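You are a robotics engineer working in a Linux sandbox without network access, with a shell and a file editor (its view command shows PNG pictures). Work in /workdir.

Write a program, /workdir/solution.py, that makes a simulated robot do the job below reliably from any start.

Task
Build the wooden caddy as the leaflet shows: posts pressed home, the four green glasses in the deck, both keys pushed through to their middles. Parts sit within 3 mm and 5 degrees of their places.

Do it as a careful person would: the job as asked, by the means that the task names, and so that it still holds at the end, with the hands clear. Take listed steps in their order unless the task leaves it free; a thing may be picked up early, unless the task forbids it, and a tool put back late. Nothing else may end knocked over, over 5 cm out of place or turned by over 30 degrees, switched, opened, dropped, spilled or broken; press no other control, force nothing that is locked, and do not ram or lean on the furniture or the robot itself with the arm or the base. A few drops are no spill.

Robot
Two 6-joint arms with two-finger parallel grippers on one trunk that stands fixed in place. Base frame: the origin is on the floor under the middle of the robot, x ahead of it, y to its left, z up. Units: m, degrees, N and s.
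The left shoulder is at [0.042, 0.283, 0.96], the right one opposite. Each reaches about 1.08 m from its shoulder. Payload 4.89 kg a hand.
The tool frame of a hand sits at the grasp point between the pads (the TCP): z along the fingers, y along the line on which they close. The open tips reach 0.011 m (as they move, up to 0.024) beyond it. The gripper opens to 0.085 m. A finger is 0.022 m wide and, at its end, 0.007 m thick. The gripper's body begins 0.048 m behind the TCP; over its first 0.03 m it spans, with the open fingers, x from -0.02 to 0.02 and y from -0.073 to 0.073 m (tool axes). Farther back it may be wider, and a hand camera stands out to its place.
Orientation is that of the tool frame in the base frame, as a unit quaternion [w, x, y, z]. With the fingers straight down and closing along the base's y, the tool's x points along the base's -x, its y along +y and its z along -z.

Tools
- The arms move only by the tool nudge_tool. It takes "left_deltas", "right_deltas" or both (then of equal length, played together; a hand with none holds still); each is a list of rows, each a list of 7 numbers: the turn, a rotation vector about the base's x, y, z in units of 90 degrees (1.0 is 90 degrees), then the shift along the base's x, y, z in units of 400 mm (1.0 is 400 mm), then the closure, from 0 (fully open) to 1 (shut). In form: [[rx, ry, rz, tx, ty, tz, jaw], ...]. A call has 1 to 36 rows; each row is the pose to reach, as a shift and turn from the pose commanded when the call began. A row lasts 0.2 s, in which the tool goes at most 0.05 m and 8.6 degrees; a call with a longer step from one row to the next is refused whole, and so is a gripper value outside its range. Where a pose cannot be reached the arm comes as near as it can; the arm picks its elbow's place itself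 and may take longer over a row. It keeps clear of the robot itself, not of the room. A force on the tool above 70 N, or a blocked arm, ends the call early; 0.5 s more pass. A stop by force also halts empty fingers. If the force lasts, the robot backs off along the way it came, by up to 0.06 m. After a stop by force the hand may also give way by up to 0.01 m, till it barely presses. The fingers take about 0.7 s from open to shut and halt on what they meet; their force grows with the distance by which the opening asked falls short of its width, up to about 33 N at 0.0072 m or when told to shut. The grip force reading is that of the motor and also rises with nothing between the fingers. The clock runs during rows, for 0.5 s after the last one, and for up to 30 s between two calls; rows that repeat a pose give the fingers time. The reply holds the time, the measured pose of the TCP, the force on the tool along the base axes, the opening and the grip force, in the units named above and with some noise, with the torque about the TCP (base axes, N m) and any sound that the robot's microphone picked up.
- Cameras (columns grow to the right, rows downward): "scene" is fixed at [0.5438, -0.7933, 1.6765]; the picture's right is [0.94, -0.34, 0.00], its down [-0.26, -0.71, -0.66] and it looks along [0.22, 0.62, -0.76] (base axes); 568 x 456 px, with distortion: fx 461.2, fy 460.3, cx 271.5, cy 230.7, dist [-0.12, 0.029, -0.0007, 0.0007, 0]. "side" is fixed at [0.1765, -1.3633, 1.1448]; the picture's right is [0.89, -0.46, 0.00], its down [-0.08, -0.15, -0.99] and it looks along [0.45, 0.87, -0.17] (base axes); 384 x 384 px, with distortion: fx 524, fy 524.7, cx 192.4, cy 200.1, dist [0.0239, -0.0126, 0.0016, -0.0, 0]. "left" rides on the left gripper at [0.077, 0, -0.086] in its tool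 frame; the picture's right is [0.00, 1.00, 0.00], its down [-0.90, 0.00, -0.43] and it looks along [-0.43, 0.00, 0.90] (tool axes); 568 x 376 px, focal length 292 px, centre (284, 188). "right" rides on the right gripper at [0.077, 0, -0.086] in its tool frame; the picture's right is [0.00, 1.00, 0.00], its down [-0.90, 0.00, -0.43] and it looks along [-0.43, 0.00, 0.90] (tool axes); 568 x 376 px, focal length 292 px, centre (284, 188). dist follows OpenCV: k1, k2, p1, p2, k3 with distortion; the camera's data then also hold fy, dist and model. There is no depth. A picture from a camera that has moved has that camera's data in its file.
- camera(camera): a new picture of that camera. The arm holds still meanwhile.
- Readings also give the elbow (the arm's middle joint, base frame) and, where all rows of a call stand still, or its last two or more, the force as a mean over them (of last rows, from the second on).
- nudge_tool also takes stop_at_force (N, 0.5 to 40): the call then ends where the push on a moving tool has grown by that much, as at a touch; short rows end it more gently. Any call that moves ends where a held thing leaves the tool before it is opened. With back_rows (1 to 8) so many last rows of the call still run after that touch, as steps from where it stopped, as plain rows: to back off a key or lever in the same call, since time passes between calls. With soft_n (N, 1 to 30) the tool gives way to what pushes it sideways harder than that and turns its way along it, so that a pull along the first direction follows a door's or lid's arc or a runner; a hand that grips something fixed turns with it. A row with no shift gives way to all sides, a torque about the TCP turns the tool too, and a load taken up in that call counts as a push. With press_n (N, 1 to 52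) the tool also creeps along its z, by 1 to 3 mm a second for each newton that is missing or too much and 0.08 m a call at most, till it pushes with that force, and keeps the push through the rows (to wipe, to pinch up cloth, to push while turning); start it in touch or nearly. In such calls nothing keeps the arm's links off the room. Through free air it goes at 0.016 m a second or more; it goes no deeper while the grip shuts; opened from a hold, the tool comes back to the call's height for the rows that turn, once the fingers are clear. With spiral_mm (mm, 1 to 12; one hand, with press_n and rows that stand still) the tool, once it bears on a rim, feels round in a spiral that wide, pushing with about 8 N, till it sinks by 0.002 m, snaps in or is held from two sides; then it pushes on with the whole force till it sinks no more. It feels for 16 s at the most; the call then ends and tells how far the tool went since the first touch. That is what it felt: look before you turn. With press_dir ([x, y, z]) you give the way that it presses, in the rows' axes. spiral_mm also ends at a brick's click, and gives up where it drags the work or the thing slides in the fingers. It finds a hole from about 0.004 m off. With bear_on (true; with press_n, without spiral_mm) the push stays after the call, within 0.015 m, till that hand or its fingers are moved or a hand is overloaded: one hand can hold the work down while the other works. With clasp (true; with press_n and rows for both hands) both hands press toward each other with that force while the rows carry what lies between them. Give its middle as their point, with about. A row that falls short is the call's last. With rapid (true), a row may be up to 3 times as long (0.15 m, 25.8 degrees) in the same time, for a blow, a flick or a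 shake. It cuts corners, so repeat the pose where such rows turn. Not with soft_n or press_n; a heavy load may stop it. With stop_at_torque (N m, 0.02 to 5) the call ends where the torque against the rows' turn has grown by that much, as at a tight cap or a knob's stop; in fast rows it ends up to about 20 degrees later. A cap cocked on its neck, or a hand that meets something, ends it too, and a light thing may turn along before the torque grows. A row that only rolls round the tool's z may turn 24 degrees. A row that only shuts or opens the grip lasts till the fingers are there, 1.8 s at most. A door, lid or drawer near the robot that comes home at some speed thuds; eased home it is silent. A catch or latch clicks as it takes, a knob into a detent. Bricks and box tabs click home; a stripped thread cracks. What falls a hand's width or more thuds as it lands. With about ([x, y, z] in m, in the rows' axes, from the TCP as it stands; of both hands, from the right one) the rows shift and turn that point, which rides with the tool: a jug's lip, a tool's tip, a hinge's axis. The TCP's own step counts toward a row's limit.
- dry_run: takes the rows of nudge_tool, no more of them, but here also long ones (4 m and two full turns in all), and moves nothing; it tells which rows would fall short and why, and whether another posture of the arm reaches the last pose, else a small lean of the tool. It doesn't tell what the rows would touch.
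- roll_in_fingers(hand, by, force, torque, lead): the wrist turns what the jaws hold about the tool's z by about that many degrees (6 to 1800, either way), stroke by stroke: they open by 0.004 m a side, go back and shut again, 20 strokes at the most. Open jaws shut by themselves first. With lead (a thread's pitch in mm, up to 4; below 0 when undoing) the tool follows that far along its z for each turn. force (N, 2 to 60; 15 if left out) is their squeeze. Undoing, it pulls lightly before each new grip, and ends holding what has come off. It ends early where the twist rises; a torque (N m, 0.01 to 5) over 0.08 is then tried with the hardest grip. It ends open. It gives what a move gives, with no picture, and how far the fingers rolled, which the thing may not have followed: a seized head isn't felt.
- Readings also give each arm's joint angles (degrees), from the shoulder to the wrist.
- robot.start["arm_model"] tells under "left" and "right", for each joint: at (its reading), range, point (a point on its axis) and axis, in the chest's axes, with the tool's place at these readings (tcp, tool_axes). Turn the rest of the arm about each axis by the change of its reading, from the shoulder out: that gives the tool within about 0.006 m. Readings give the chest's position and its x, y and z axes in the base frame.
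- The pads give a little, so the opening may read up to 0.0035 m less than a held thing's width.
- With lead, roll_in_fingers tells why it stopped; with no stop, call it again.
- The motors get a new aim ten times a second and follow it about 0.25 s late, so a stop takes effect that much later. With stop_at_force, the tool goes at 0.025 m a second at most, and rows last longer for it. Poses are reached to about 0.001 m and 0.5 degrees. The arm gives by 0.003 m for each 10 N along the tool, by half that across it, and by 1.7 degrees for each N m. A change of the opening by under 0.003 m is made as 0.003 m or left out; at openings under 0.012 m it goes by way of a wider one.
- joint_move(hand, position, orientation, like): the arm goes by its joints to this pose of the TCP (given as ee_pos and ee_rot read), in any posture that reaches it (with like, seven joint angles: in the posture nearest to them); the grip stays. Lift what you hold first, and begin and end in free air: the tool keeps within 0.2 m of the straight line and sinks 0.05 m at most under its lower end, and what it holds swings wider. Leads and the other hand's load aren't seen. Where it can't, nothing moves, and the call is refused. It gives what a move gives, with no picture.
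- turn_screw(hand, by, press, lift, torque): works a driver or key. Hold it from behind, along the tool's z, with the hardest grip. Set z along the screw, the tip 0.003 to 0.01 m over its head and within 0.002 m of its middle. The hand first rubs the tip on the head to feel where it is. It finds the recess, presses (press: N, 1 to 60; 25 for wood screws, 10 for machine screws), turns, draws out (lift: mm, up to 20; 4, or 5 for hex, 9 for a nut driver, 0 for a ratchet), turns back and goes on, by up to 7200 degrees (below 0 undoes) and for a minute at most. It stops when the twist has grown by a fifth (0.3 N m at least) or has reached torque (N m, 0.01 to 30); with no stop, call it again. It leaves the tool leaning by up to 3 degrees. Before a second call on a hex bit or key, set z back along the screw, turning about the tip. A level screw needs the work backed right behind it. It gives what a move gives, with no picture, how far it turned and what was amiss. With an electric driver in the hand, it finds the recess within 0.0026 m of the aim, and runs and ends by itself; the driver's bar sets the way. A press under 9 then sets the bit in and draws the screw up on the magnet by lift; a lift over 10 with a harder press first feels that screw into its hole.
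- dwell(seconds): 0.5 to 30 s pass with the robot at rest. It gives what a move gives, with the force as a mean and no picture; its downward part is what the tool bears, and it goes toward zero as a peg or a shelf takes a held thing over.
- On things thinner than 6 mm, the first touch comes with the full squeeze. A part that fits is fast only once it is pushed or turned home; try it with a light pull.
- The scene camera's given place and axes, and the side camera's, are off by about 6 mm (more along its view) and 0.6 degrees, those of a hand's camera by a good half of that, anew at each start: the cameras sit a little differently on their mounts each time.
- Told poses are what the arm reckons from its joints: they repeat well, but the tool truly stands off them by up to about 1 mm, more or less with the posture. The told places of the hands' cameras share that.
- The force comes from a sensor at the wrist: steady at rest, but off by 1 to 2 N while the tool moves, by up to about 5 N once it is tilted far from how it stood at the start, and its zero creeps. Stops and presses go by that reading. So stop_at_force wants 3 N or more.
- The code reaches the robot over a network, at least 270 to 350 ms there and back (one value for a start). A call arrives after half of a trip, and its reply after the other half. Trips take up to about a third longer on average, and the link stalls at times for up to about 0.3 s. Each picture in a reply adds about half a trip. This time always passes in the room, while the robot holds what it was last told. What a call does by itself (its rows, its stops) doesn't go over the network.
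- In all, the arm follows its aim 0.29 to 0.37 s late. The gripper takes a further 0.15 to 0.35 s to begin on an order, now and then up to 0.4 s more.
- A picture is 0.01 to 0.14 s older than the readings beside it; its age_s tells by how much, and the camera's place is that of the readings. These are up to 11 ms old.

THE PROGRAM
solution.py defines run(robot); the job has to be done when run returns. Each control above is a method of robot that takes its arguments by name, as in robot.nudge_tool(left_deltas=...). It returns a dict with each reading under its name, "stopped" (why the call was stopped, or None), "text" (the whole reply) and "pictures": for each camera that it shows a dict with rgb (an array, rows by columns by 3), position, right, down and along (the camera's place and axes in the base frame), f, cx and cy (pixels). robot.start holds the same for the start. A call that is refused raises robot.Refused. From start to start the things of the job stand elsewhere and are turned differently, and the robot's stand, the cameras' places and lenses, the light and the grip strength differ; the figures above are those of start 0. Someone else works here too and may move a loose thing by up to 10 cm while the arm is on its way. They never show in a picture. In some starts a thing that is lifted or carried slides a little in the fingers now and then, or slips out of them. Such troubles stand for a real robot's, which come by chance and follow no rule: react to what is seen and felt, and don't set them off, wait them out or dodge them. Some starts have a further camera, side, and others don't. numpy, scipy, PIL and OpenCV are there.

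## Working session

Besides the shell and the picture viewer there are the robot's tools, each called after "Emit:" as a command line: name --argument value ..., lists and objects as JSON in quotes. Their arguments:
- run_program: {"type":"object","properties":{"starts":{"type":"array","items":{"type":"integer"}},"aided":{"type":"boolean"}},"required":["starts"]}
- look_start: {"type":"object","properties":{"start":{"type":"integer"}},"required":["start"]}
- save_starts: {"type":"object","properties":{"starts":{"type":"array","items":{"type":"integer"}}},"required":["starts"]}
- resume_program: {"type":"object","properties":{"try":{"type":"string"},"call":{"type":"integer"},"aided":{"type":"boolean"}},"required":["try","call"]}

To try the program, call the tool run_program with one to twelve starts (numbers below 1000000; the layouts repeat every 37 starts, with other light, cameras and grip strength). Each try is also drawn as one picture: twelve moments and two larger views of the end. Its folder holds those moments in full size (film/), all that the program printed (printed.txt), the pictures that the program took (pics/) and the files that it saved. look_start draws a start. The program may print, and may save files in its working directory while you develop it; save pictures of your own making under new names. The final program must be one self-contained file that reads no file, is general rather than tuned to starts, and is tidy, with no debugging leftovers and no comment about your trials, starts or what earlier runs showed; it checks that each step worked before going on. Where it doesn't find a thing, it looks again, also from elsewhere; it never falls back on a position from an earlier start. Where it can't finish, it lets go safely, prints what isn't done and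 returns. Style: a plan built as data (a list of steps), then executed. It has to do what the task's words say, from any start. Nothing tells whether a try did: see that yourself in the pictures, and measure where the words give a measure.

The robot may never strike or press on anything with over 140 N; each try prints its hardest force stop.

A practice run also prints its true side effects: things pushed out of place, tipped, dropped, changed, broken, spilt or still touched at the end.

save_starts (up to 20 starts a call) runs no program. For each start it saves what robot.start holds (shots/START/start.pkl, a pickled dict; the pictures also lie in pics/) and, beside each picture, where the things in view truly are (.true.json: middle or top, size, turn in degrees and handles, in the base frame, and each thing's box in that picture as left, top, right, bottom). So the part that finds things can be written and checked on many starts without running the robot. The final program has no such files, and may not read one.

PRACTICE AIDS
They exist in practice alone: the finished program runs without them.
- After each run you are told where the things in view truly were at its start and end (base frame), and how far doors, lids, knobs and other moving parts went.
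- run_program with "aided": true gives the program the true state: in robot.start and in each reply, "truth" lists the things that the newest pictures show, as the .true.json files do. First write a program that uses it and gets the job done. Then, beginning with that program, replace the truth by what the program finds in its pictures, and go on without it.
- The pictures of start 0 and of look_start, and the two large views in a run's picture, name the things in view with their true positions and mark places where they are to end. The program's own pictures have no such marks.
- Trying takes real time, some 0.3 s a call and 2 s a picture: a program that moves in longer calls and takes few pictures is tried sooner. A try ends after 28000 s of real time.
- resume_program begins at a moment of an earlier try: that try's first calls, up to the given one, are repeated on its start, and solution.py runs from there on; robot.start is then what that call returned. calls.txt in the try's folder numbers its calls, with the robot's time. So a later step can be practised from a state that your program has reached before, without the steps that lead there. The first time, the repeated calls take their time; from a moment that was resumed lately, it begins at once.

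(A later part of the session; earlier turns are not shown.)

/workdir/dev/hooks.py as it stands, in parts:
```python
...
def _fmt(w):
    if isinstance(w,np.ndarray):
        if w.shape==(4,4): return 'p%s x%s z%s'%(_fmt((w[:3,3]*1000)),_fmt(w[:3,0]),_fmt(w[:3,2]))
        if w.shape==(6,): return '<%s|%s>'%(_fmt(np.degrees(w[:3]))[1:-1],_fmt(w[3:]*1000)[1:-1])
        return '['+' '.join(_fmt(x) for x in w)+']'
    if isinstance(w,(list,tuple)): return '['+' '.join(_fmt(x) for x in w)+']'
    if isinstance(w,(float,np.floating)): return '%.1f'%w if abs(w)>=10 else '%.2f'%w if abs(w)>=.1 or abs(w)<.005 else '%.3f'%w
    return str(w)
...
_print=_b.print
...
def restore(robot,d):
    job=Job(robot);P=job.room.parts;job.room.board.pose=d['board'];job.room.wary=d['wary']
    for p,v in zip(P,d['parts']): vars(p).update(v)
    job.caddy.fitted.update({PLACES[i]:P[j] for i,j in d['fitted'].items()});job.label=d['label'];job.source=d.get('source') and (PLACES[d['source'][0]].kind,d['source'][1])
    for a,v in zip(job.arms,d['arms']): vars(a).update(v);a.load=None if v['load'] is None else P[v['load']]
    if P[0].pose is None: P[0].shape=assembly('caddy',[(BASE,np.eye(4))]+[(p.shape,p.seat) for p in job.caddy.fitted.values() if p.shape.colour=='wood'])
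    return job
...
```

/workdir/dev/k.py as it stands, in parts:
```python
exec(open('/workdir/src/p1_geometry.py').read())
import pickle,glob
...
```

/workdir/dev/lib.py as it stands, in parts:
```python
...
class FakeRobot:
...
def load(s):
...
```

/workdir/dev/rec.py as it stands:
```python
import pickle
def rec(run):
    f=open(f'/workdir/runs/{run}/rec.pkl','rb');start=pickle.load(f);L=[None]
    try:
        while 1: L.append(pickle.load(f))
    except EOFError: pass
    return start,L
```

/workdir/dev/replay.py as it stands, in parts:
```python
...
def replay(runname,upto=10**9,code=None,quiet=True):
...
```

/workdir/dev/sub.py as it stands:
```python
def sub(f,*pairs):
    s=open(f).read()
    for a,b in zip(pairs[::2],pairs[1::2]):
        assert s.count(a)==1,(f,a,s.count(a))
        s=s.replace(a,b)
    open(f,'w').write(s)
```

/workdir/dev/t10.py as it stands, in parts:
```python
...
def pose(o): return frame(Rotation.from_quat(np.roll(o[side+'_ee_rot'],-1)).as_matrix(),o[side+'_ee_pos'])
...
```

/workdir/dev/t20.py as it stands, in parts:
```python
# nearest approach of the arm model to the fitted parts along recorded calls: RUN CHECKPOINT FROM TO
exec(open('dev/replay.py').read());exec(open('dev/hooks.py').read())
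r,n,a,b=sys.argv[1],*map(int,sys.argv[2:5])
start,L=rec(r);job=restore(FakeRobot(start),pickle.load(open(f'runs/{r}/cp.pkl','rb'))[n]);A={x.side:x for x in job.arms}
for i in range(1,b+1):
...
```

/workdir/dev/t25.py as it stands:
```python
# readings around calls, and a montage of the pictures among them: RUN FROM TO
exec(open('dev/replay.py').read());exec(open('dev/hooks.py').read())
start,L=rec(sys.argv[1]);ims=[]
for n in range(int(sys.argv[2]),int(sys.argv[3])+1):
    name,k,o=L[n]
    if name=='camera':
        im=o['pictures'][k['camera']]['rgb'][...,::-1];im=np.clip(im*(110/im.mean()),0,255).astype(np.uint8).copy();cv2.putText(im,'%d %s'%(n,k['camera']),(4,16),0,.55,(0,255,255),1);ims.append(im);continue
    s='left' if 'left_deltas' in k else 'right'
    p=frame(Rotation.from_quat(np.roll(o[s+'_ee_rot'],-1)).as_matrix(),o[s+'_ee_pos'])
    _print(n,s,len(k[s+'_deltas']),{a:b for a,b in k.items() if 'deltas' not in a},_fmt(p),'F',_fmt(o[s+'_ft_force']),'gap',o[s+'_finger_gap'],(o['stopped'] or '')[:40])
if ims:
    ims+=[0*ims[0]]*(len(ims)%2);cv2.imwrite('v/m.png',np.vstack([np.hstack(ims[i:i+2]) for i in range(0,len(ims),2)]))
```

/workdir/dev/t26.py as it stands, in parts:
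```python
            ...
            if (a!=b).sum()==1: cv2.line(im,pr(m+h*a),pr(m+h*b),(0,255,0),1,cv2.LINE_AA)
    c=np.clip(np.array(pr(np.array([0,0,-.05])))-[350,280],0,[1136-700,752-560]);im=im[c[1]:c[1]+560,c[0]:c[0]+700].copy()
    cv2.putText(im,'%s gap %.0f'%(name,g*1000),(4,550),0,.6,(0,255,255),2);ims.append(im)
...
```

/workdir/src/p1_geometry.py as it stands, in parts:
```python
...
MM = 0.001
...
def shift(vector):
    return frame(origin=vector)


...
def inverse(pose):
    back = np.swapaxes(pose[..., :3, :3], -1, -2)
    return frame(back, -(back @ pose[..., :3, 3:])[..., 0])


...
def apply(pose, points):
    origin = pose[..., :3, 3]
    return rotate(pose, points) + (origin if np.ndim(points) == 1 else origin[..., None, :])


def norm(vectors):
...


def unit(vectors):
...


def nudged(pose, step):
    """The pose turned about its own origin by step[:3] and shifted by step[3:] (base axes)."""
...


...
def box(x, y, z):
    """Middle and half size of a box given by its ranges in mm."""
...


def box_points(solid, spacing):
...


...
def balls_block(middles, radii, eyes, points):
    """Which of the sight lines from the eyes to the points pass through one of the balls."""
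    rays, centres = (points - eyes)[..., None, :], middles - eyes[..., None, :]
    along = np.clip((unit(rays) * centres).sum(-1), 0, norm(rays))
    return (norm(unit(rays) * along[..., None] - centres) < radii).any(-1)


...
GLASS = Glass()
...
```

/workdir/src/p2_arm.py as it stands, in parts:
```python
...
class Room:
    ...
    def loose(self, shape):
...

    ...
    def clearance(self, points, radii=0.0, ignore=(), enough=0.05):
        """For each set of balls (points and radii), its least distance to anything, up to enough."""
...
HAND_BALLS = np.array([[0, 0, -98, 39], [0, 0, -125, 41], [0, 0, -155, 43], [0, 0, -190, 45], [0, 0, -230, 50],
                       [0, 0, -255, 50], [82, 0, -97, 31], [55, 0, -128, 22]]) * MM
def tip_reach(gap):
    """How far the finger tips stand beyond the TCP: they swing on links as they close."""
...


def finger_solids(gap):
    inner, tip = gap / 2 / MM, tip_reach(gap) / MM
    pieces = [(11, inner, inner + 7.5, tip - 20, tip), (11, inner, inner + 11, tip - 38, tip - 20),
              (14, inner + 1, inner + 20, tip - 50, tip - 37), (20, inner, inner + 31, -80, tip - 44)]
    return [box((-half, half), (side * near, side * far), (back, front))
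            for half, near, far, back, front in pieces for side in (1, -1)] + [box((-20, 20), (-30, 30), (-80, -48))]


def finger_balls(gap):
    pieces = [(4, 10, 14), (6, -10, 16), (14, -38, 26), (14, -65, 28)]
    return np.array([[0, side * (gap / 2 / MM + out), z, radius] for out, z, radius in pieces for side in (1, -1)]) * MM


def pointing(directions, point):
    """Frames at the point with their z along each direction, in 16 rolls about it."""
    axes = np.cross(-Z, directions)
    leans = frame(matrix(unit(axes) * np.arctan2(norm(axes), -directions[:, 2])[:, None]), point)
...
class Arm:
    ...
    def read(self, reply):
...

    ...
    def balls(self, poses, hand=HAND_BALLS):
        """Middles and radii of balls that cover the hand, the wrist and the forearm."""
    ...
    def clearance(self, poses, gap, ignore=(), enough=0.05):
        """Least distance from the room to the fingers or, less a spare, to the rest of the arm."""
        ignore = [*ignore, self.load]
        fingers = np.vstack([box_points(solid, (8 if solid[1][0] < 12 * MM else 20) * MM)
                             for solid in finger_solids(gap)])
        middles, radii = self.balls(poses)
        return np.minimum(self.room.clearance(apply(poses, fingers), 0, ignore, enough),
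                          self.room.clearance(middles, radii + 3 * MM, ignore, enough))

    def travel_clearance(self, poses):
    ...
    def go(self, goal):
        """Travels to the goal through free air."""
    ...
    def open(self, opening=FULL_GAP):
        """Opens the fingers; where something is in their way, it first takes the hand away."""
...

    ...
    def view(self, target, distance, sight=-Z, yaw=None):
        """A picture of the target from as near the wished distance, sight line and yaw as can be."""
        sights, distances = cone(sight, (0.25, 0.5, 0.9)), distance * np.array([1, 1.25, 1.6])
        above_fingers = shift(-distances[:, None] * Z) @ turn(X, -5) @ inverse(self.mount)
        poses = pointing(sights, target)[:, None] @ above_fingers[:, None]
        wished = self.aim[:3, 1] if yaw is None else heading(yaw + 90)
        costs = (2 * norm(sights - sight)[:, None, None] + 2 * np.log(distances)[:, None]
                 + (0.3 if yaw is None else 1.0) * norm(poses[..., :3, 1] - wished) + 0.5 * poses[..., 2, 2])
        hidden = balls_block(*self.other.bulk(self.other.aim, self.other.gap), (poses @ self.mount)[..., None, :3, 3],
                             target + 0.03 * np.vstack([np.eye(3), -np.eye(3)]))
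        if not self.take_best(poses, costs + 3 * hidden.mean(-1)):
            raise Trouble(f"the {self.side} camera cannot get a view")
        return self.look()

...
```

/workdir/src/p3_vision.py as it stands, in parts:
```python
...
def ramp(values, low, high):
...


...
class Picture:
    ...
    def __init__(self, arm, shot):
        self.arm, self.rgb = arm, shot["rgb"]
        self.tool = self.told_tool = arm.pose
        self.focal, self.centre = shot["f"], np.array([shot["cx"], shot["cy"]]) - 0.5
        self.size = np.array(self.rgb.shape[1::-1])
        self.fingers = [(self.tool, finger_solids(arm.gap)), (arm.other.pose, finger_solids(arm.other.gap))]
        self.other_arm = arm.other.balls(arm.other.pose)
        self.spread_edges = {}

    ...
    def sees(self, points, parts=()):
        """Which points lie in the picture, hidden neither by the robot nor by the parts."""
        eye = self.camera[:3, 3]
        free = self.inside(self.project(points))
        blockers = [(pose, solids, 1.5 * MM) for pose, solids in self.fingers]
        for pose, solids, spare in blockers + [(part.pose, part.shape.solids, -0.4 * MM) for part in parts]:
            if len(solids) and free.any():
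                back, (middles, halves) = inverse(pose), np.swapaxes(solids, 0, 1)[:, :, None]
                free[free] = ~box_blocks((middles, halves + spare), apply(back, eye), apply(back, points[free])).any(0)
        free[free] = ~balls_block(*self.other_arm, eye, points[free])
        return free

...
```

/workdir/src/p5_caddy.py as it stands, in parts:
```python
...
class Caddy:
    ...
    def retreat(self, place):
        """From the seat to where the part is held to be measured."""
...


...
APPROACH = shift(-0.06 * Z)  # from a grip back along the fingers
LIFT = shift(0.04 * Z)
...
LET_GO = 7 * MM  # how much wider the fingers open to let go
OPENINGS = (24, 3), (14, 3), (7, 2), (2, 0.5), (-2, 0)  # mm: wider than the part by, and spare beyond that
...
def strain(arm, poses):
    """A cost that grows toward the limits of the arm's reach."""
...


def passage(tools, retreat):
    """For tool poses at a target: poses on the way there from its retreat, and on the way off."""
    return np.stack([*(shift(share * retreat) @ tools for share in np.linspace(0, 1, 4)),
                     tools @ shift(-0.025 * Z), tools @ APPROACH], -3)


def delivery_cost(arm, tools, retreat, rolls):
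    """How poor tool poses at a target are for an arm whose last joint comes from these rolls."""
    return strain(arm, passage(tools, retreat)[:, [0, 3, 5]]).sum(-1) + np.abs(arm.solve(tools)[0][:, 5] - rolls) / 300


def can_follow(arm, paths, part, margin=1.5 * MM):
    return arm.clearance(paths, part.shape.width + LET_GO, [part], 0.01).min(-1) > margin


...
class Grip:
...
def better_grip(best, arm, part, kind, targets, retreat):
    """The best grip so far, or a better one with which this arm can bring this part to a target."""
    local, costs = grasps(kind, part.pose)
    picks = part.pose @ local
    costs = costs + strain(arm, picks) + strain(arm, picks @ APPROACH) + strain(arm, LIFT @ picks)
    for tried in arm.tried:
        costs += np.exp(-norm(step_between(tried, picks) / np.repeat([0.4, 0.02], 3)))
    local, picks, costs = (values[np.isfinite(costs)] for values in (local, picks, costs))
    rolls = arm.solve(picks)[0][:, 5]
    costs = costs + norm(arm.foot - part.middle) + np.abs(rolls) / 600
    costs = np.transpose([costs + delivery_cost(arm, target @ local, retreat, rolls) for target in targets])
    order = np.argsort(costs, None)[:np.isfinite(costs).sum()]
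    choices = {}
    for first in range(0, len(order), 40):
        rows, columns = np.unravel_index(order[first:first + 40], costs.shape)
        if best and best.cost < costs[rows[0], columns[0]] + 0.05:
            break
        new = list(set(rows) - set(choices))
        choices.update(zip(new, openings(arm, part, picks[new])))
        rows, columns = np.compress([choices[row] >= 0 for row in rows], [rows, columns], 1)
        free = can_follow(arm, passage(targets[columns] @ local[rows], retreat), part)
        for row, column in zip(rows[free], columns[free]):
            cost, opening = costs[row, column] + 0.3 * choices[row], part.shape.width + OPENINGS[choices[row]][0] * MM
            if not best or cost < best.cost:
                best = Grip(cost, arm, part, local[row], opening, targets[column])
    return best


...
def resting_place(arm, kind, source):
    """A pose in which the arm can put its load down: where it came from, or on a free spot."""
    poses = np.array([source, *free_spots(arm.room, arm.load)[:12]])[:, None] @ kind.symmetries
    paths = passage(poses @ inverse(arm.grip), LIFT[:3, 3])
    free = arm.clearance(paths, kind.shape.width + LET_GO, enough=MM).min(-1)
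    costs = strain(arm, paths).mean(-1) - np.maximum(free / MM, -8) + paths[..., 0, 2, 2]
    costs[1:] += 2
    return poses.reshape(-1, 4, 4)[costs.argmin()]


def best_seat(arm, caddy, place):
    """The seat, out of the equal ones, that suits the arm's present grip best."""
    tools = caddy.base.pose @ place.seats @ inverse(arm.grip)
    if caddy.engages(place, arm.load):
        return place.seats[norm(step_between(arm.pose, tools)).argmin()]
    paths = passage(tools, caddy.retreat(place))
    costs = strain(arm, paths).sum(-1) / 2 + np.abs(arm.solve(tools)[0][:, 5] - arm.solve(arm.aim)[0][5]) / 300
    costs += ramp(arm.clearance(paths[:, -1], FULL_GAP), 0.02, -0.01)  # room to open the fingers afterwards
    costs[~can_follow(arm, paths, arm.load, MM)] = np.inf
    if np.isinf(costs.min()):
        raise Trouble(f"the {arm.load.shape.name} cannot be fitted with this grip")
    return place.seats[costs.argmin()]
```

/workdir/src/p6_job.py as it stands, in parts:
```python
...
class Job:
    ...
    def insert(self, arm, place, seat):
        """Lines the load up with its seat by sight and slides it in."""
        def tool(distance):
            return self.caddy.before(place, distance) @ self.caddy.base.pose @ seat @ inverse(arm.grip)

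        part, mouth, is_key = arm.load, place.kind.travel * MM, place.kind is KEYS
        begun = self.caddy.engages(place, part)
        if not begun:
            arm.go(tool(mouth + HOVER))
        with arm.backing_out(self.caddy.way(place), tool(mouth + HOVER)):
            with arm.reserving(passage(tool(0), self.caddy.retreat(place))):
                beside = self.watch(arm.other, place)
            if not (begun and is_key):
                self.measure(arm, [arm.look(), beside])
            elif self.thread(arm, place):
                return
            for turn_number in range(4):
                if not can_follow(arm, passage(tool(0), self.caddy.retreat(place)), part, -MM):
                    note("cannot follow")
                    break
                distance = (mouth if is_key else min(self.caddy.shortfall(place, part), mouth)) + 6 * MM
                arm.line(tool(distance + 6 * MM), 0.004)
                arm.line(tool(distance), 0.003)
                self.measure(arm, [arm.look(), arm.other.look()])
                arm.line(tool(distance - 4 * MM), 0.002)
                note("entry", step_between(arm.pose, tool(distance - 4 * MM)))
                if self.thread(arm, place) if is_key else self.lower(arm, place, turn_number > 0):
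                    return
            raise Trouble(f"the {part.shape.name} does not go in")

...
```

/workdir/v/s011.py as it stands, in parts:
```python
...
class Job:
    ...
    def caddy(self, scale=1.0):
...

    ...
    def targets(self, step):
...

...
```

View /workdir/v/m.png

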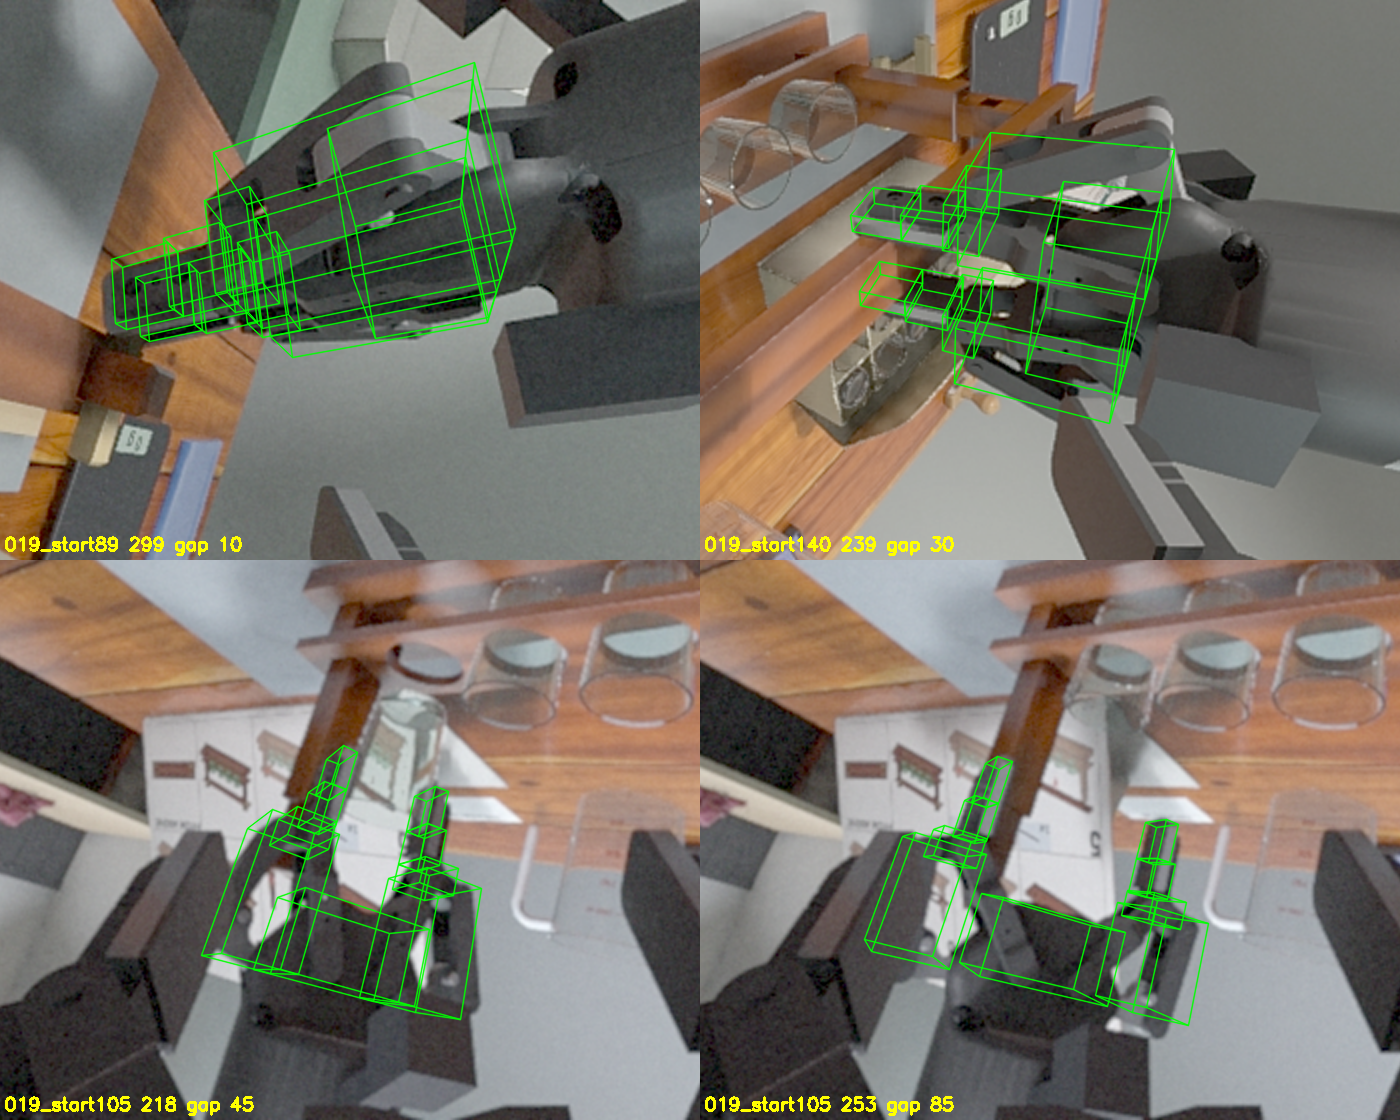

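```bash
cd /workdir && cp -r src src_019 && python3 - <<'E'
exec(open('dev/sub.py').read())
sub('src/p2_arm.py','''    pieces = [(11, inner, inner + 7.5, tip - 20, tip), (11, inner, inner + 11, tip - 38, tip - 20),
              (14, inner + 1, inner + 20, tip - 50, tip - 37), (20, inner, inner + 31, -80, tip - 44)]
    return [box((-half, half), (side * near, side * far), (back, front))
            for half, near, far, back, front in pieces for side in (1, -1)] + [box((-20, 20), (-30, 30), (-80, -48))]
''','''    pieces = [(11, inner, inner + 7.5, tip - 20, tip), (11, inner, inner + 11, tip - 38, tip - 20),
              (14, inner + 1, inner + 20, tip - 50, tip - 37), (20, 0, 30, -80, -48)]
    return [box((-half, half), (side * near, side * far), (back, front))
            for half, near, far, back, front in pieces for side in (1, -1)]


def link_balls(gap):
    """Balls (middle and radius) along the inner link and the kneed outer link of each finger."""
    inner, tip = gap / 2 / MM, tip_reach(gap) / MM
    knee = 61, tip - 51 - np.sqrt(47 ** 2 - (35.5 - inner) ** 2)
    links = [(np.linspace((inner + 7.5, tip - 44.5), (13, -77), 6), (-13, 0, 13)),
             (np.linspace((inner + 25.5, tip - 51), knee, 6), (-8, 8)), (np.linspace(knee, (40, -81), 3), (0,))]
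    return np.array([(x, side * y, z, 9) for line, xs in links for y, z in line for x in xs for side in (1, -1)]) * MM
''','''def finger_solids(gap):
''','''def finger_solids(gap):
    """Boxes for the fingers and the palm."""
''','''def finger_balls(gap):
    pieces = [(4, 10, 14), (6, -10, 16), (14, -38, 26), (14, -65, 28)]
    return np.array([[0, side * (gap / 2 / MM + out), z, radius] for out, z, radius in pieces for side in (1, -1)]) * MM
''','''def finger_balls(gap):
    """A few large balls round the fingers and their links."""
    inner = gap / 2 / MM
    pieces = [(inner + 4, 10, 14), (inner + 6, -10, 16), (inner + 16, -38, 26), (50, -70, 28)]
    return np.array([(0, side * y, z, radius) for y, z, radius in pieces for side in (1, -1)]) * MM
''','''        fingers = np.vstack([box_points(solid, (8 if solid[1][0] < 12 * MM else 20) * MM)
                             for solid in finger_solids(gap)])
        middles, radii = self.balls(poses)
        return np.minimum(self.room.clearance(apply(poses, fingers), 0, ignore, enough),
                          self.room.clearance(middles, radii + 3 * MM, ignore, enough))
''','''        fingers = np.vstack([box_points(solid, 0.8 * solid[1][0]) for solid in finger_solids(gap)])
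        links, (middles, radii) = link_balls(gap), self.balls(poses)
        sets = (apply(poses, fingers), 0), (apply(poses, links[:, :3]), links[:, 3]), (middles, radii + 3 * MM)
        return np.min([self.room.clearance(*balls, ignore, enough) for balls in sets], 0)
''')
sub('src/p3_vision.py','''        self.other_arm = arm.other.balls(arm.other.pose)
''','''        links = link_balls(arm.gap)
        self.links = [(apply(self.tool, links[:, :3]), links[:, 3]),
                      arm.other.balls(arm.other.pose, np.vstack([link_balls(arm.other.gap), HAND_BALLS]))]
''','''        free[free] = ~balls_block(*self.other_arm, eye, points[free])
''','''        for balls in self.links:
            free[free] = ~balls_block(*balls, eye, points[free])
''')
sub('src/p1_geometry.py','''    rays, centres = (points - eyes)[..., None, :], middles - eyes[..., None, :]
    along = np.clip((unit(rays) * centres).sum(-1), 0, norm(rays))
    return (norm(unit(rays) * along[..., None] - centres) < radii).any(-1)
''','''    rays, centres = points - eyes[..., None, :], middles - eyes[..., None, :]
    abreast = unit(rays) @ np.swapaxes(centres, -1, -2)
    along = np.clip(abreast, 0, norm(rays)[..., None])
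    return (along * (2 * abreast - along) > (norm(centres) ** 2 - radii ** 2)[..., None, :]).any(-1)
''','from the eyes to the points','from each eye to the points')
sub('src/p2_arm.py',"(poses @ self.mount)[..., None, :3, 3],","(poses @ self.mount)[..., :3, 3],")
sub('src/p5_caddy.py','''def passage(tools, retreat):
    """For tool poses at a target: poses on the way there from its retreat, and on the way off."""
    return np.stack([*(shift(share * retreat) @ tools for share in np.linspace(0, 1, 4)),
                     tools @ shift(-0.025 * Z), tools @ APPROACH], -3)
''','''def passage(tools, retreat, count=6):
    """Tool poses at a target, each with so many more on the way there from its retreat and on the way off."""
    tools, shares = tools[..., None, :, :], np.arange(1, count + 1)[:, None] / count
    return np.concatenate([tools, shift(shares * retreat) @ tools, tools @ shift(shares * APPROACH[:3, 3])], -3)
''','strain(arm, passage(tools, retreat)[:, [0, 3, 5]])','strain(arm, passage(tools, retreat, 1))',
'''def can_follow(arm, paths, part, margin=1.5 * MM):
    return arm.clearance(paths, part.shape.width + LET_GO, [part], 0.01).min(-1) > margin
''','''def room_along(arm, paths, part):
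    """The hand's least clearance along each path, with the fingers opened to let the part go."""
    return arm.clearance(paths, part.shape.width + LET_GO, [part], 0.01).min(-1)


def tightness(clearance):
    """A cost that grows as the hand comes near to touching something."""
    return np.where(clearance > MM, ramp(clearance, 7 * MM, 0), np.inf)
''','''        free = can_follow(arm, passage(targets[columns] @ local[rows], retreat), part)
        for row, column in zip(rows[free], columns[free]):
            cost, opening = costs[row, column] + 0.3 * choices[row], part.shape.width + OPENINGS[choices[row]][0] * MM
            if not best or cost < best.cost:
                best = Grip(cost, arm, part, local[row], opening, targets[column])
''','''        paths = passage(targets[columns] @ local[rows], retreat)
        free = room_along(arm, paths[:, :1], part) > MM
        for row, column, tight in zip(rows[free], columns[free], tightness(room_along(arm, paths[free], part))):
            cost = costs[row, column] + 0.3 * choices[row] + tight
            if cost < (best.cost if best else np.inf):
                opening = part.shape.width + OPENINGS[choices[row]][0] * MM
                best = Grip(cost, arm, part, local[row], opening, targets[column])
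''','''    paths = passage(poses @ inverse(arm.grip), LIFT[:3, 3])
''','''    paths = passage(poses @ inverse(arm.grip), LIFT[:3, 3], 2)
''','''    costs = strain(arm, paths).sum(-1) / 2 + np.abs(''','''    costs = 3 * strain(arm, paths).mean(-1) + np.abs(''','''    costs[~can_follow(arm, paths, arm.load, MM)] = np.inf
''','''    costs += 2 * tightness(room_along(arm, paths, arm.load) + 0.5 * MM)
''')
sub('src/p6_job.py','''passage(tool(0), self.caddy.retreat(place))):
''','''passage(tool(0), self.caddy.retreat(place), 3)):
''','''if not can_follow(arm, passage(tool(0), self.caddy.retreat(place)), part, -MM):''','''if room_along(arm, passage(tool(0), self.caddy.retreat(place)), part) < -MM:''')
sub('dev/t26.py',"    c=np.clip(np.array(pr(","    for b in link_balls(g): cv2.circle(im,pr(b[:3]),int(b[3]/apply(T,b[:3])[2]*292*s),(0,200,255),1,cv2.LINE_AA)\n    c=np.clip(np.array(pr(")
E
python3 dev/t26.py >/dev/null; (python3 dev/t6.py $(seq 0 2 36) > /tmp/a.txt 2>&1 &); timeout 560 python3 dev/t6.py 29 31 25 15 13 3; cat /tmp/a.txt
```

```text
29 [0.85 0.030] l24/34 l24/34 l24/9 r24/19 r24/14 r24/71 r24/61 l24/15 l24/29 l24/34 2097 17s
31 [0.80 0.030] l24/39 l24/39 l24/0 r24/14 r24/10 r24/5 r-1/21 r24/5 l24/9 l24/29 l24/29 2048 25s
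25 [0.75 0.080] l24/45 l24/45 l24/0 l24/4 r24/5 r2/71 r24/66 l24/0 l24/29 l24/29 2115 24s
15 [0.70 0.080] l24/45 l24/45 l24/0 r24/5 r24/5 r24/71 r-1/36 r24/5 l24/0 l24/29 l24/29 2125 32s
13 [0.70 0.030] l24/45 l24/39 l24/0 r24/5 r24/0 r24/71 r24/71 l24/0 l24/29 l24/29 2118 27s
3 [0.85 -0.020] l24/34 l24/29 r24/9 r24/14 r24/9 r24/71 r24/61 r24/15 l24/29 l24/34 2187 17s
0 [0.80 -0.020] l24/39 l24/39 r24/0 r24/10 r24/5 r24/4 r24/71 r24/9 l24/29 l24/29 2052 21s
2 [0.70 0.030] l24/45 l24/39 l24/0 r24/4 r24/4 r24/0 r24/4 l24/0 l24/29 l24/29 1961 32s
4 [0.70 0.080] l24/45 l24/45 l24/0 r24/4 r24/0 r24/0 r24/71 l24/0 l24/29 l24/29 1932 30s
6 [0.65 0.030] l24/45 l24/39 l24/0 r24/5 r24/0 r24/4 r24/71 l24/0 l24/29 l24/29 2046 28s
```

View /workdir/v/m.png

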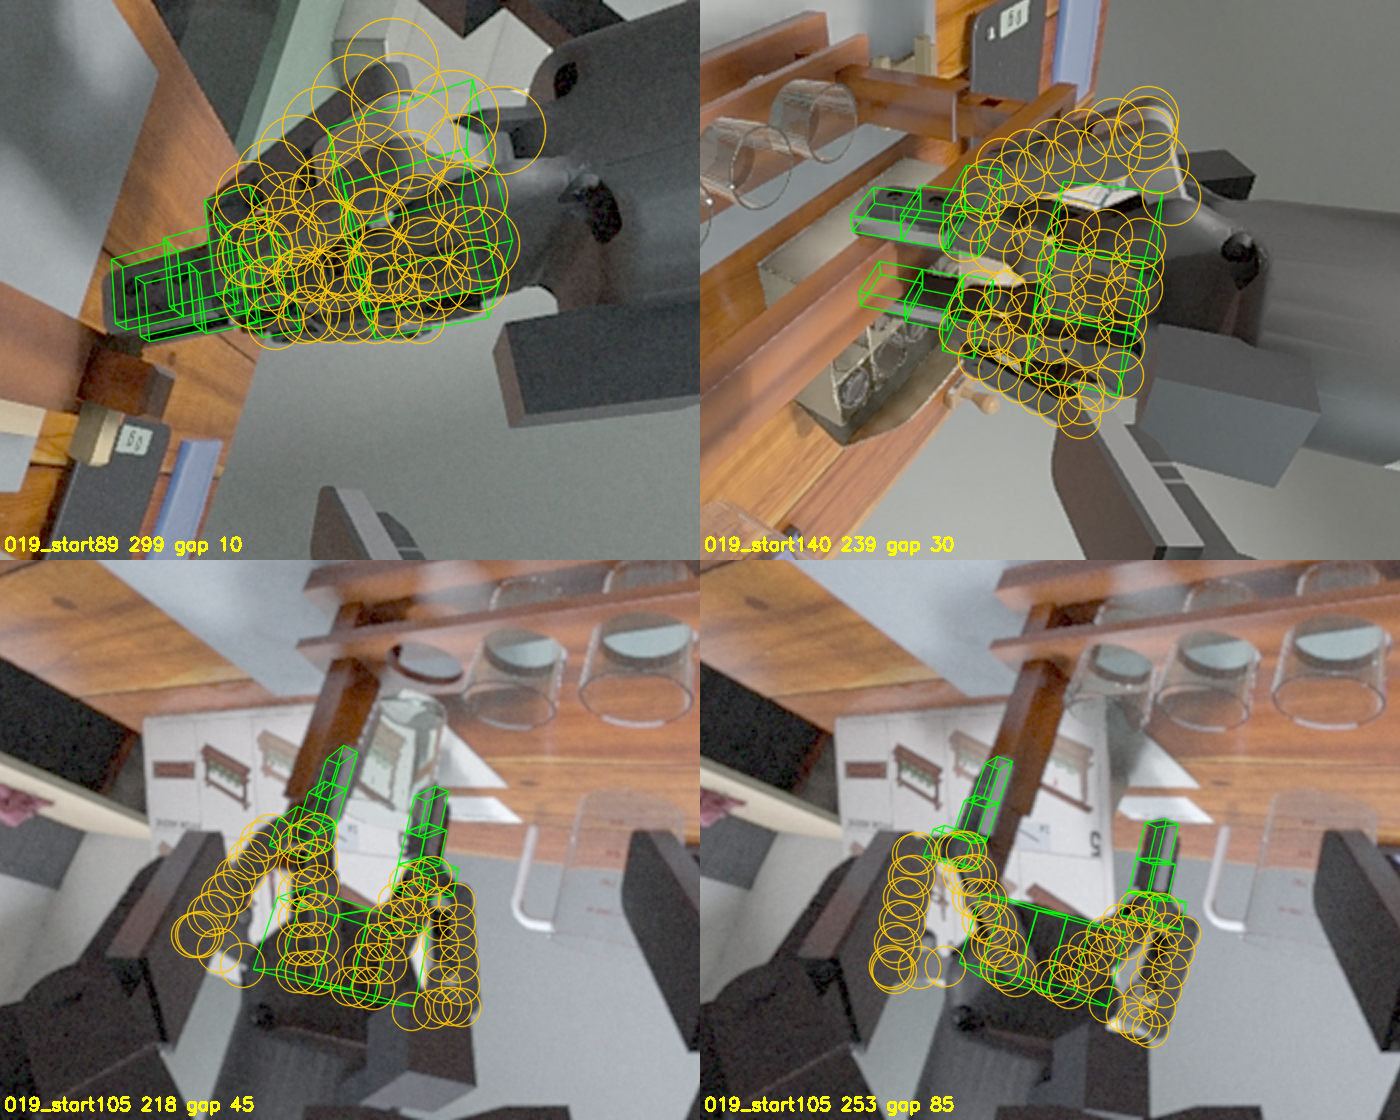

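```bash
cd /workdir && cat dev/t20.py; grep CHECKPOINT runs/019_start105/notes.txt | tr '\n' ' '; cat > dev/t27.py <<'E'
# clearance of the present hand model along recorded moves: RUN CHECKPOINT FROM TO
exec(open('dev/replay.py').read());exec(open('dev/hooks.py').read())
r=sys.argv[1];n0,a,b=map(int,sys.argv[2:5]);start,L=rec(r);job=restore(FakeRobot(start),pickle.load(open(f'runs/{r}/cp.pkl','rb'))[n0])
for n in range(n0+1,b+1):
    name,k,o=L[n]
    if name=='camera': continue
    arm=job.arms['right_deltas' in k];p=arm.pose
    for x in job.arms: x.read(o)
    if n>=a:
        P=nudged(p,np.array(k[arm.side+'_deltas'])[:,:6]*np.repeat([np.pi/2,.4],3)) if not o['stopped'] else arm.pose[None]
        _print(n,arm.side,_fmt(arm.clearance(P,arm.gap,job.room.loose(GLASS))[:16]*1000))
E
python3 dev/t27.py 019_start103 175 195 202;  python3 dev/t27.py 019_start105 204 224 226; cat /tmp/a.txt
```

```text
# nearest approach of the arm model to the fitted parts along recorded calls: RUN CHECKPOINT FROM TO
exec(open('dev/replay.py').read());exec(open('dev/hooks.py').read())
r,n,a,b=sys.argv[1],*map(int,sys.argv[2:5])
start,L=rec(r);job=restore(FakeRobot(start),pickle.load(open(f'runs/{r}/cp.pkl','rb'))[n]);A={x.side:x for x in job.arms}
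for i in range(1,b+1):
    name,k,o=L[i]
    if name!='nudge_tool': continue
    arm=A['left' if 'left_deltas' in k else 'right']
    if i>=a:
        rows=np.array(k[arm.side+'_deltas']);P=nudged(arm.pose,rows[:,:6]*np.repeat([np.pi/2,.4],3));gap=max(arm.gap,o[arm.side+'_finger_gap'])
        m,rad=arm.balls(P);fing=apply(P,np.vstack([box_points(s,.004) for s in finger_solids(gap)]));best=[]
        for q in job.caddy.fitted.values():
            d=q.distance(m)-rad;j=np.unravel_index(d.argmin(),d.shape);skin=apply(inverse(P[j[0]])@q.pose,q.shape.skin);c=apply(inverse(P[j[0]]),m[j])
            best.append((d.min()*1000,'ball%d'%j[1],q.shape.name,q.middle[1],j[0],skin[norm(skin-c).argmin()]*1000))
            if q.shape is POST: d=q.distance(fing);j=np.unravel_index(d.argmin(),d.shape);best.append((d.min()*1000,'finger',q.shape.name,q.middle[1],j[0],apply(inverse(P[j[0]]),fing[j])*1000))
        _print(i,arm.side,len(P),_fmt(P[-1]),_fmt(min(best,key=lambda e:e[0])),o[arm.side+'_ft_force'],o[arm.side+'_wrist_torque'])
    for x in job.arms: x.read(o)
#0 CHECKPOINT find the parts #38 CHECKPOINT stand the right post in the base #62 CHECKPOINT press the right post home #68 CHECKPOINT stand the left post in the base #93 CHECKPOINT press the left post home #99 CHECKPOINT lower the deck over the posts #123 CHECKPOINT put glass 1 in the deck #146 CHECKPOINT put glass 2 in the deck #169 CHECKPOINT put glass 3 in the deck #193 CHECKPOINT put glass 4 in the deck #254 CHECKPOINT lay the handle on the posts #285 CHECKPOINT push the left key through #313 CHECKPOINT push the right key through #342 CHECKPOINT check the left key again #346 CHECKPOINT take the hands away 195 right [7.08 7.08 7.08 7.08 7.08 7.09 7.09 7.09 7.09 7.09 4.85 1.89 -1.07 -1.07]
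196 right [3.48]
197 right [3.91 1.18 -1.54 -4.26 -6.98 -6.31 -7.19 -5.71]
200 left [31.6 37.0 41.0 41.0]
202 right [-2.71 4.19 24.0 50.0 50.0 50.0 50.0 50.0 50.0 50.0 50.0 50.0 50.0 50.0 50.0 50.0]
0 [0.80 -0.020] l24/39 l24/39 r24/0 r24/10 r24/5 r24/4 r24/71 r24/9 l24/29 l24/29 2052 21s
2 [0.70 0.030] l24/45 l24/39 l24/0 r24/4 r24/4 r24/0 r24/4 l24/0 l24/29 l24/29 1961 32s
4 [0.70 0.080] l24/45 l24/45 l24/0 r24/4 r24/0 r24/0 r24/71 l24/0 l24/29 l24/29 1932 30s
6 [0.65 0.030] l24/45 l24/39 l24/0 r24/5 r24/0 r24/4 r24/71 l24/0 l24/29 l24/29 2046 28sTraceback (most recent call last):
  File "/workdir/dev/t27.py", line 3, in <module>
    r=sys.argv[1];n0,a,b=map(int,sys.argv[2:5]);start,L=rec(r);job=restore(FakeRobot(start),pickle.load(open(f'runs/{r}/cp.pkl','rb'))[n0])
                                                                                            ~~~~~~~~~~~~~~~~~~~~~~~~~~~~~~~~~~~~~~~~~~^^^^
KeyError: 204
```

```bash
cd /workdir && python3 dev/t27.py 019_start105 193 224 226; ps aux | grep t6 | head -3; sleep 120; cat /tmp/a.txt | tail -n +5
```

```text
224 right [9.40 9.33]
225 right [7.15]
226 right [7.95 8.81 8.87 8.94]
agent     6587  0.0  0.0   4320  2676 ?        S    15:45   0:00 grep t6
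8 [0.75 0.030] l24/45 l24/45 l24/0 r24/10 r24/5 r-1/31 r24/0 r24/61 l24/0 l24/29 l24/29 2074 68s
10 [0.80 0.030] l24/39 l24/39 l24/0 l24/5 r24/4 r24/4 r24/4 l24/9 l24/29 l24/29 1956 21s
12 [0.75 0.030] l24/45 l24/45 l24/0 r24/10 r24/4 r24/0 r24/4 l24/0 l24/29 l24/29 1855 27s
14 [0.70 0.030] l24/45 l24/39 l24/0 r24/4 r24/0 r24/0 r24/4 l24/0 l24/29 l24/29 1984 28s
```

```bash
cd /workdir && sed -n '/#193 CHECKPOINT/,/#285 CHECKPOINT/p' runs/019_start105/notes.txt | cut -c1-190; python3 dev/t25.py 019_start105 222 233; python3 dev/t20.py 019_start105 193 224 225
```

```text
#193 CHECKPOINT put glass 4 in the deck
#193 grip None
#193 grip 9.21
#193 grip 0.96
#196 pick right glass 0.67 <-0.12 -0.036 -0.22|0.15 1.61 -0.38> p[899.9 -340.8 797.6] x[0.27 -0.92 -0.27] z[-0.077 0.26 -0.96] 0.044
#200 gap 0.041 None
#209 pick right glass 0.70 <0.12 0.15 0.00|-0.084 -0.89 -0.20> p[809.5 -250.2 830.7] x[-0.50 0.86 -0.084] z[0.041 -0.073 -1.00] 0.070
#213 gap 0.045 None
#219 measure [[0.54 0.63] [0.54 0.63] [0.54 0.63]] <0.43 -0.84 -0.046|-0.82 -0.29 0.18> <0.007 -0.00 0.17|0.092 0.25 -0.099>
#223 measure [[0.58 0.64] [0.58 0.64] [0.58 0.64]] <-0.15 -0.12 0.020|-0.30 -0.033 0.29> <0.00 -0.00 0.024|0.17 0.22 0.051>
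#224 entry <-0.040 0.032 0.14|0.034 -0.39 0.20>
#225 slid 10.2 [-1.20 -0.70 1.10]
#229 measure [[0.66 0.62] [0.65 0.62] [0.65 0.62]] <0.38 0.15 -0.028|0.11 -0.10 0.020> <0.005 -0.007 -0.028|-0.37 0.15 -0.047>
#230 entry <-0.16 -0.017 0.040|-0.060 -0.028 -0.42>
#231 slid 10.1 [-0.20 -0.50 0.90]
#233 slid 9.56 [-0.80 1.00 2.10]
#237 measure [[0.60 0.65] [0.63 0.63] [0.62 0.62]] <-0.39 -3.79 -0.008|-2.26 0.13 0.16> <0.012 -0.00 -0.28|0.99 -0.18 0.11>
#238 entry <0.19 -0.033 -0.23|-0.23 -0.093 -1.28>
#239 slid 12.7 [-0.10 -1.10 2.00]
#241 slid 12.3 [-1.70 1.90 2.90]
#245 measure [[0.59 0.64] [0.60 0.63] [0.60 0.64]] <-0.54 -3.04 -0.066|-1.74 0.33 -0.009> <0.008 -0.005 -0.13|0.26 0.070 0.033>
#246 entry <-0.021 -0.010 0.085|0.056 0.33 -0.62>
#247 slid 14.5 [-0.60 0.10 2.20]
#248 STOPPED stopped in row 3 (right hand): it sank and bears again, or is held from two sides; the commanded pose is now the measured one
#249 slid -1.13 [-1.20 -0.80 4.60]
#254 gauge [0.62 0.57 0.56 0.55 0.25] caddy <0.008 -0.43 -0.049|0.43 -0.091 0.43>
#254 confirm <-0.62 1.09 0.032|0.90 -0.92 -1.30>
#254 CHECKPOINT lay the handle on the posts
#254 grip 1.01
#257 pick left handle 0.86 <0.031 0.005 0.034|0.35 -0.49 -0.13> p[605.1 31.1 795.4] x[-0.00 0.98 -0.17] z[0.00 -0.17 -0.98] 0.054
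#261 gap 0.030 None
#266 measure [[0.73 0.88] [0.73 0.88] [0.74 0.88]] <-0.073 -0.20 0.088|0.24 0.048 0.25> <-0.00 -0.018 -0.11|-0.11 -0.70 -0.085>
#270 measure [[0.66 0.89] [0.67 0.89] [0.68 0.89]] <-0.13 0.072 -0.024|1.52 0.031 0.29> <-0.007 -0.008 -0.015|-0.54 -0.21 0.093>
#271 entry <0.21 0.18 0.052|0.12 0.19 -0.24>
#272 slid 34.3 [1.30 2.80 0.60]
#276 measure [[0.65 0.88] [0.66 0.88] [0.65 0.88]] <-0.066 0.14 0.014|-0.023 0.021 -0.15> <-0.00 -0.016 0.00|0.36 -0.015 -0.083>
#277 entry <-0.11 -0.082 0.17|-0.38 0.62 -0.33>
#278 slid 36.4 [-0.50 0.50 0.80]
#279 STOPPED stopped in row 3 (left hand): it sank and bears again, or is held from two sides; the commanded pose is now the measured one
#280 slid -0.72 [-0.60 0.50 4.00]
#285 gauge [0.68 0.63 0.63 0.17 0.19] caddy <0.013 -0.21 -0.006|0.71 0.034 -0.63>
#285 confirm <0.015 0.059 0.21|0.54 0.28 0.084>
#285 CHECKPOINT push the left key through
224 right 2 {} p[799.5 -55.1 887.4] x[-0.50 0.86 -0.070] z[0.040 -0.058 -1.00] F [-0.10 0.10 0.30] gap 0.0448 
225 right 14 {'stop_at_force': 8} p[800.0 -55.8 861.8] x[-0.50 0.86 -0.075] z[0.043 -0.062 -1.00] F [-1.20 -0.70 1.10] gap 0.0448 stopped in row 12 (right hand): the forc
226 right 4 {} p[798.7 -55.8 873.4] x[-0.50 0.86 -0.064] z[0.036 -0.053 -1.00] F [-0.70 -0.20 -1.00] gap 0.0448 
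227 right 2 {} p[799.0 -55.5 867.0] x[-0.50 0.86 -0.064] z[0.036 -0.053 -1.00] F [0.20 -0.10 0.00] gap 0.0448 
230 right 2 {} p[799.1 -55.4 864.2] x[-0.50 0.86 -0.071] z[0.047 -0.055 -1.00] F [-0.40 -0.30 -0.10] gap 0.0448 
231 right 7 {'stop_at_force': 8} p[799.5 -56.2 861.7] x[-0.50 0.86 -0.079] z[0.053 -0.060 -1.00] F [-0.20 -0.50 0.90] gap 0.0448 stopped in row 5 (right hand): the force
232 right 3 {'press_n': 9, 'spiral_mm': 3, 'press_dir': [0, 0, -1]} p[796.6 -55.6 860.8] x[-0.49 0.87 -0.091] z[0.054 -0.073 -1.00] F [-2.50 3.30 7.10] gap 0.0448 
233 right 6 {'stop_at_force': 8} p[796.7 -56.3 861.1] x[-0.48 0.87 -0.089] z[0.052 -0.073 -1.00] F [-0.80 1.00 2.10] gap 0.0448 stopped in row 4 (right hand): the force
224 right 2 p[799.6 -55.1 887.6] x[-0.50 0.86 -0.069] z[0.038 -0.058 -1.00] [15.7 finger post -0.11 1 [-20.0 -30.0 -48.0]] [-0.1, 0.1, 0.3] [0.0, -0.03, 0.01]
225 right 14 p[799.5 -55.1 848.6] x[-0.50 0.86 -0.070] z[0.040 -0.058 -1.00] [9.08 ball0 post -0.11 12 [-43.7 -20.5 -96.5]] [-1.2, -0.7, 1.1] [-0.02, -0.21, 0.02]
```

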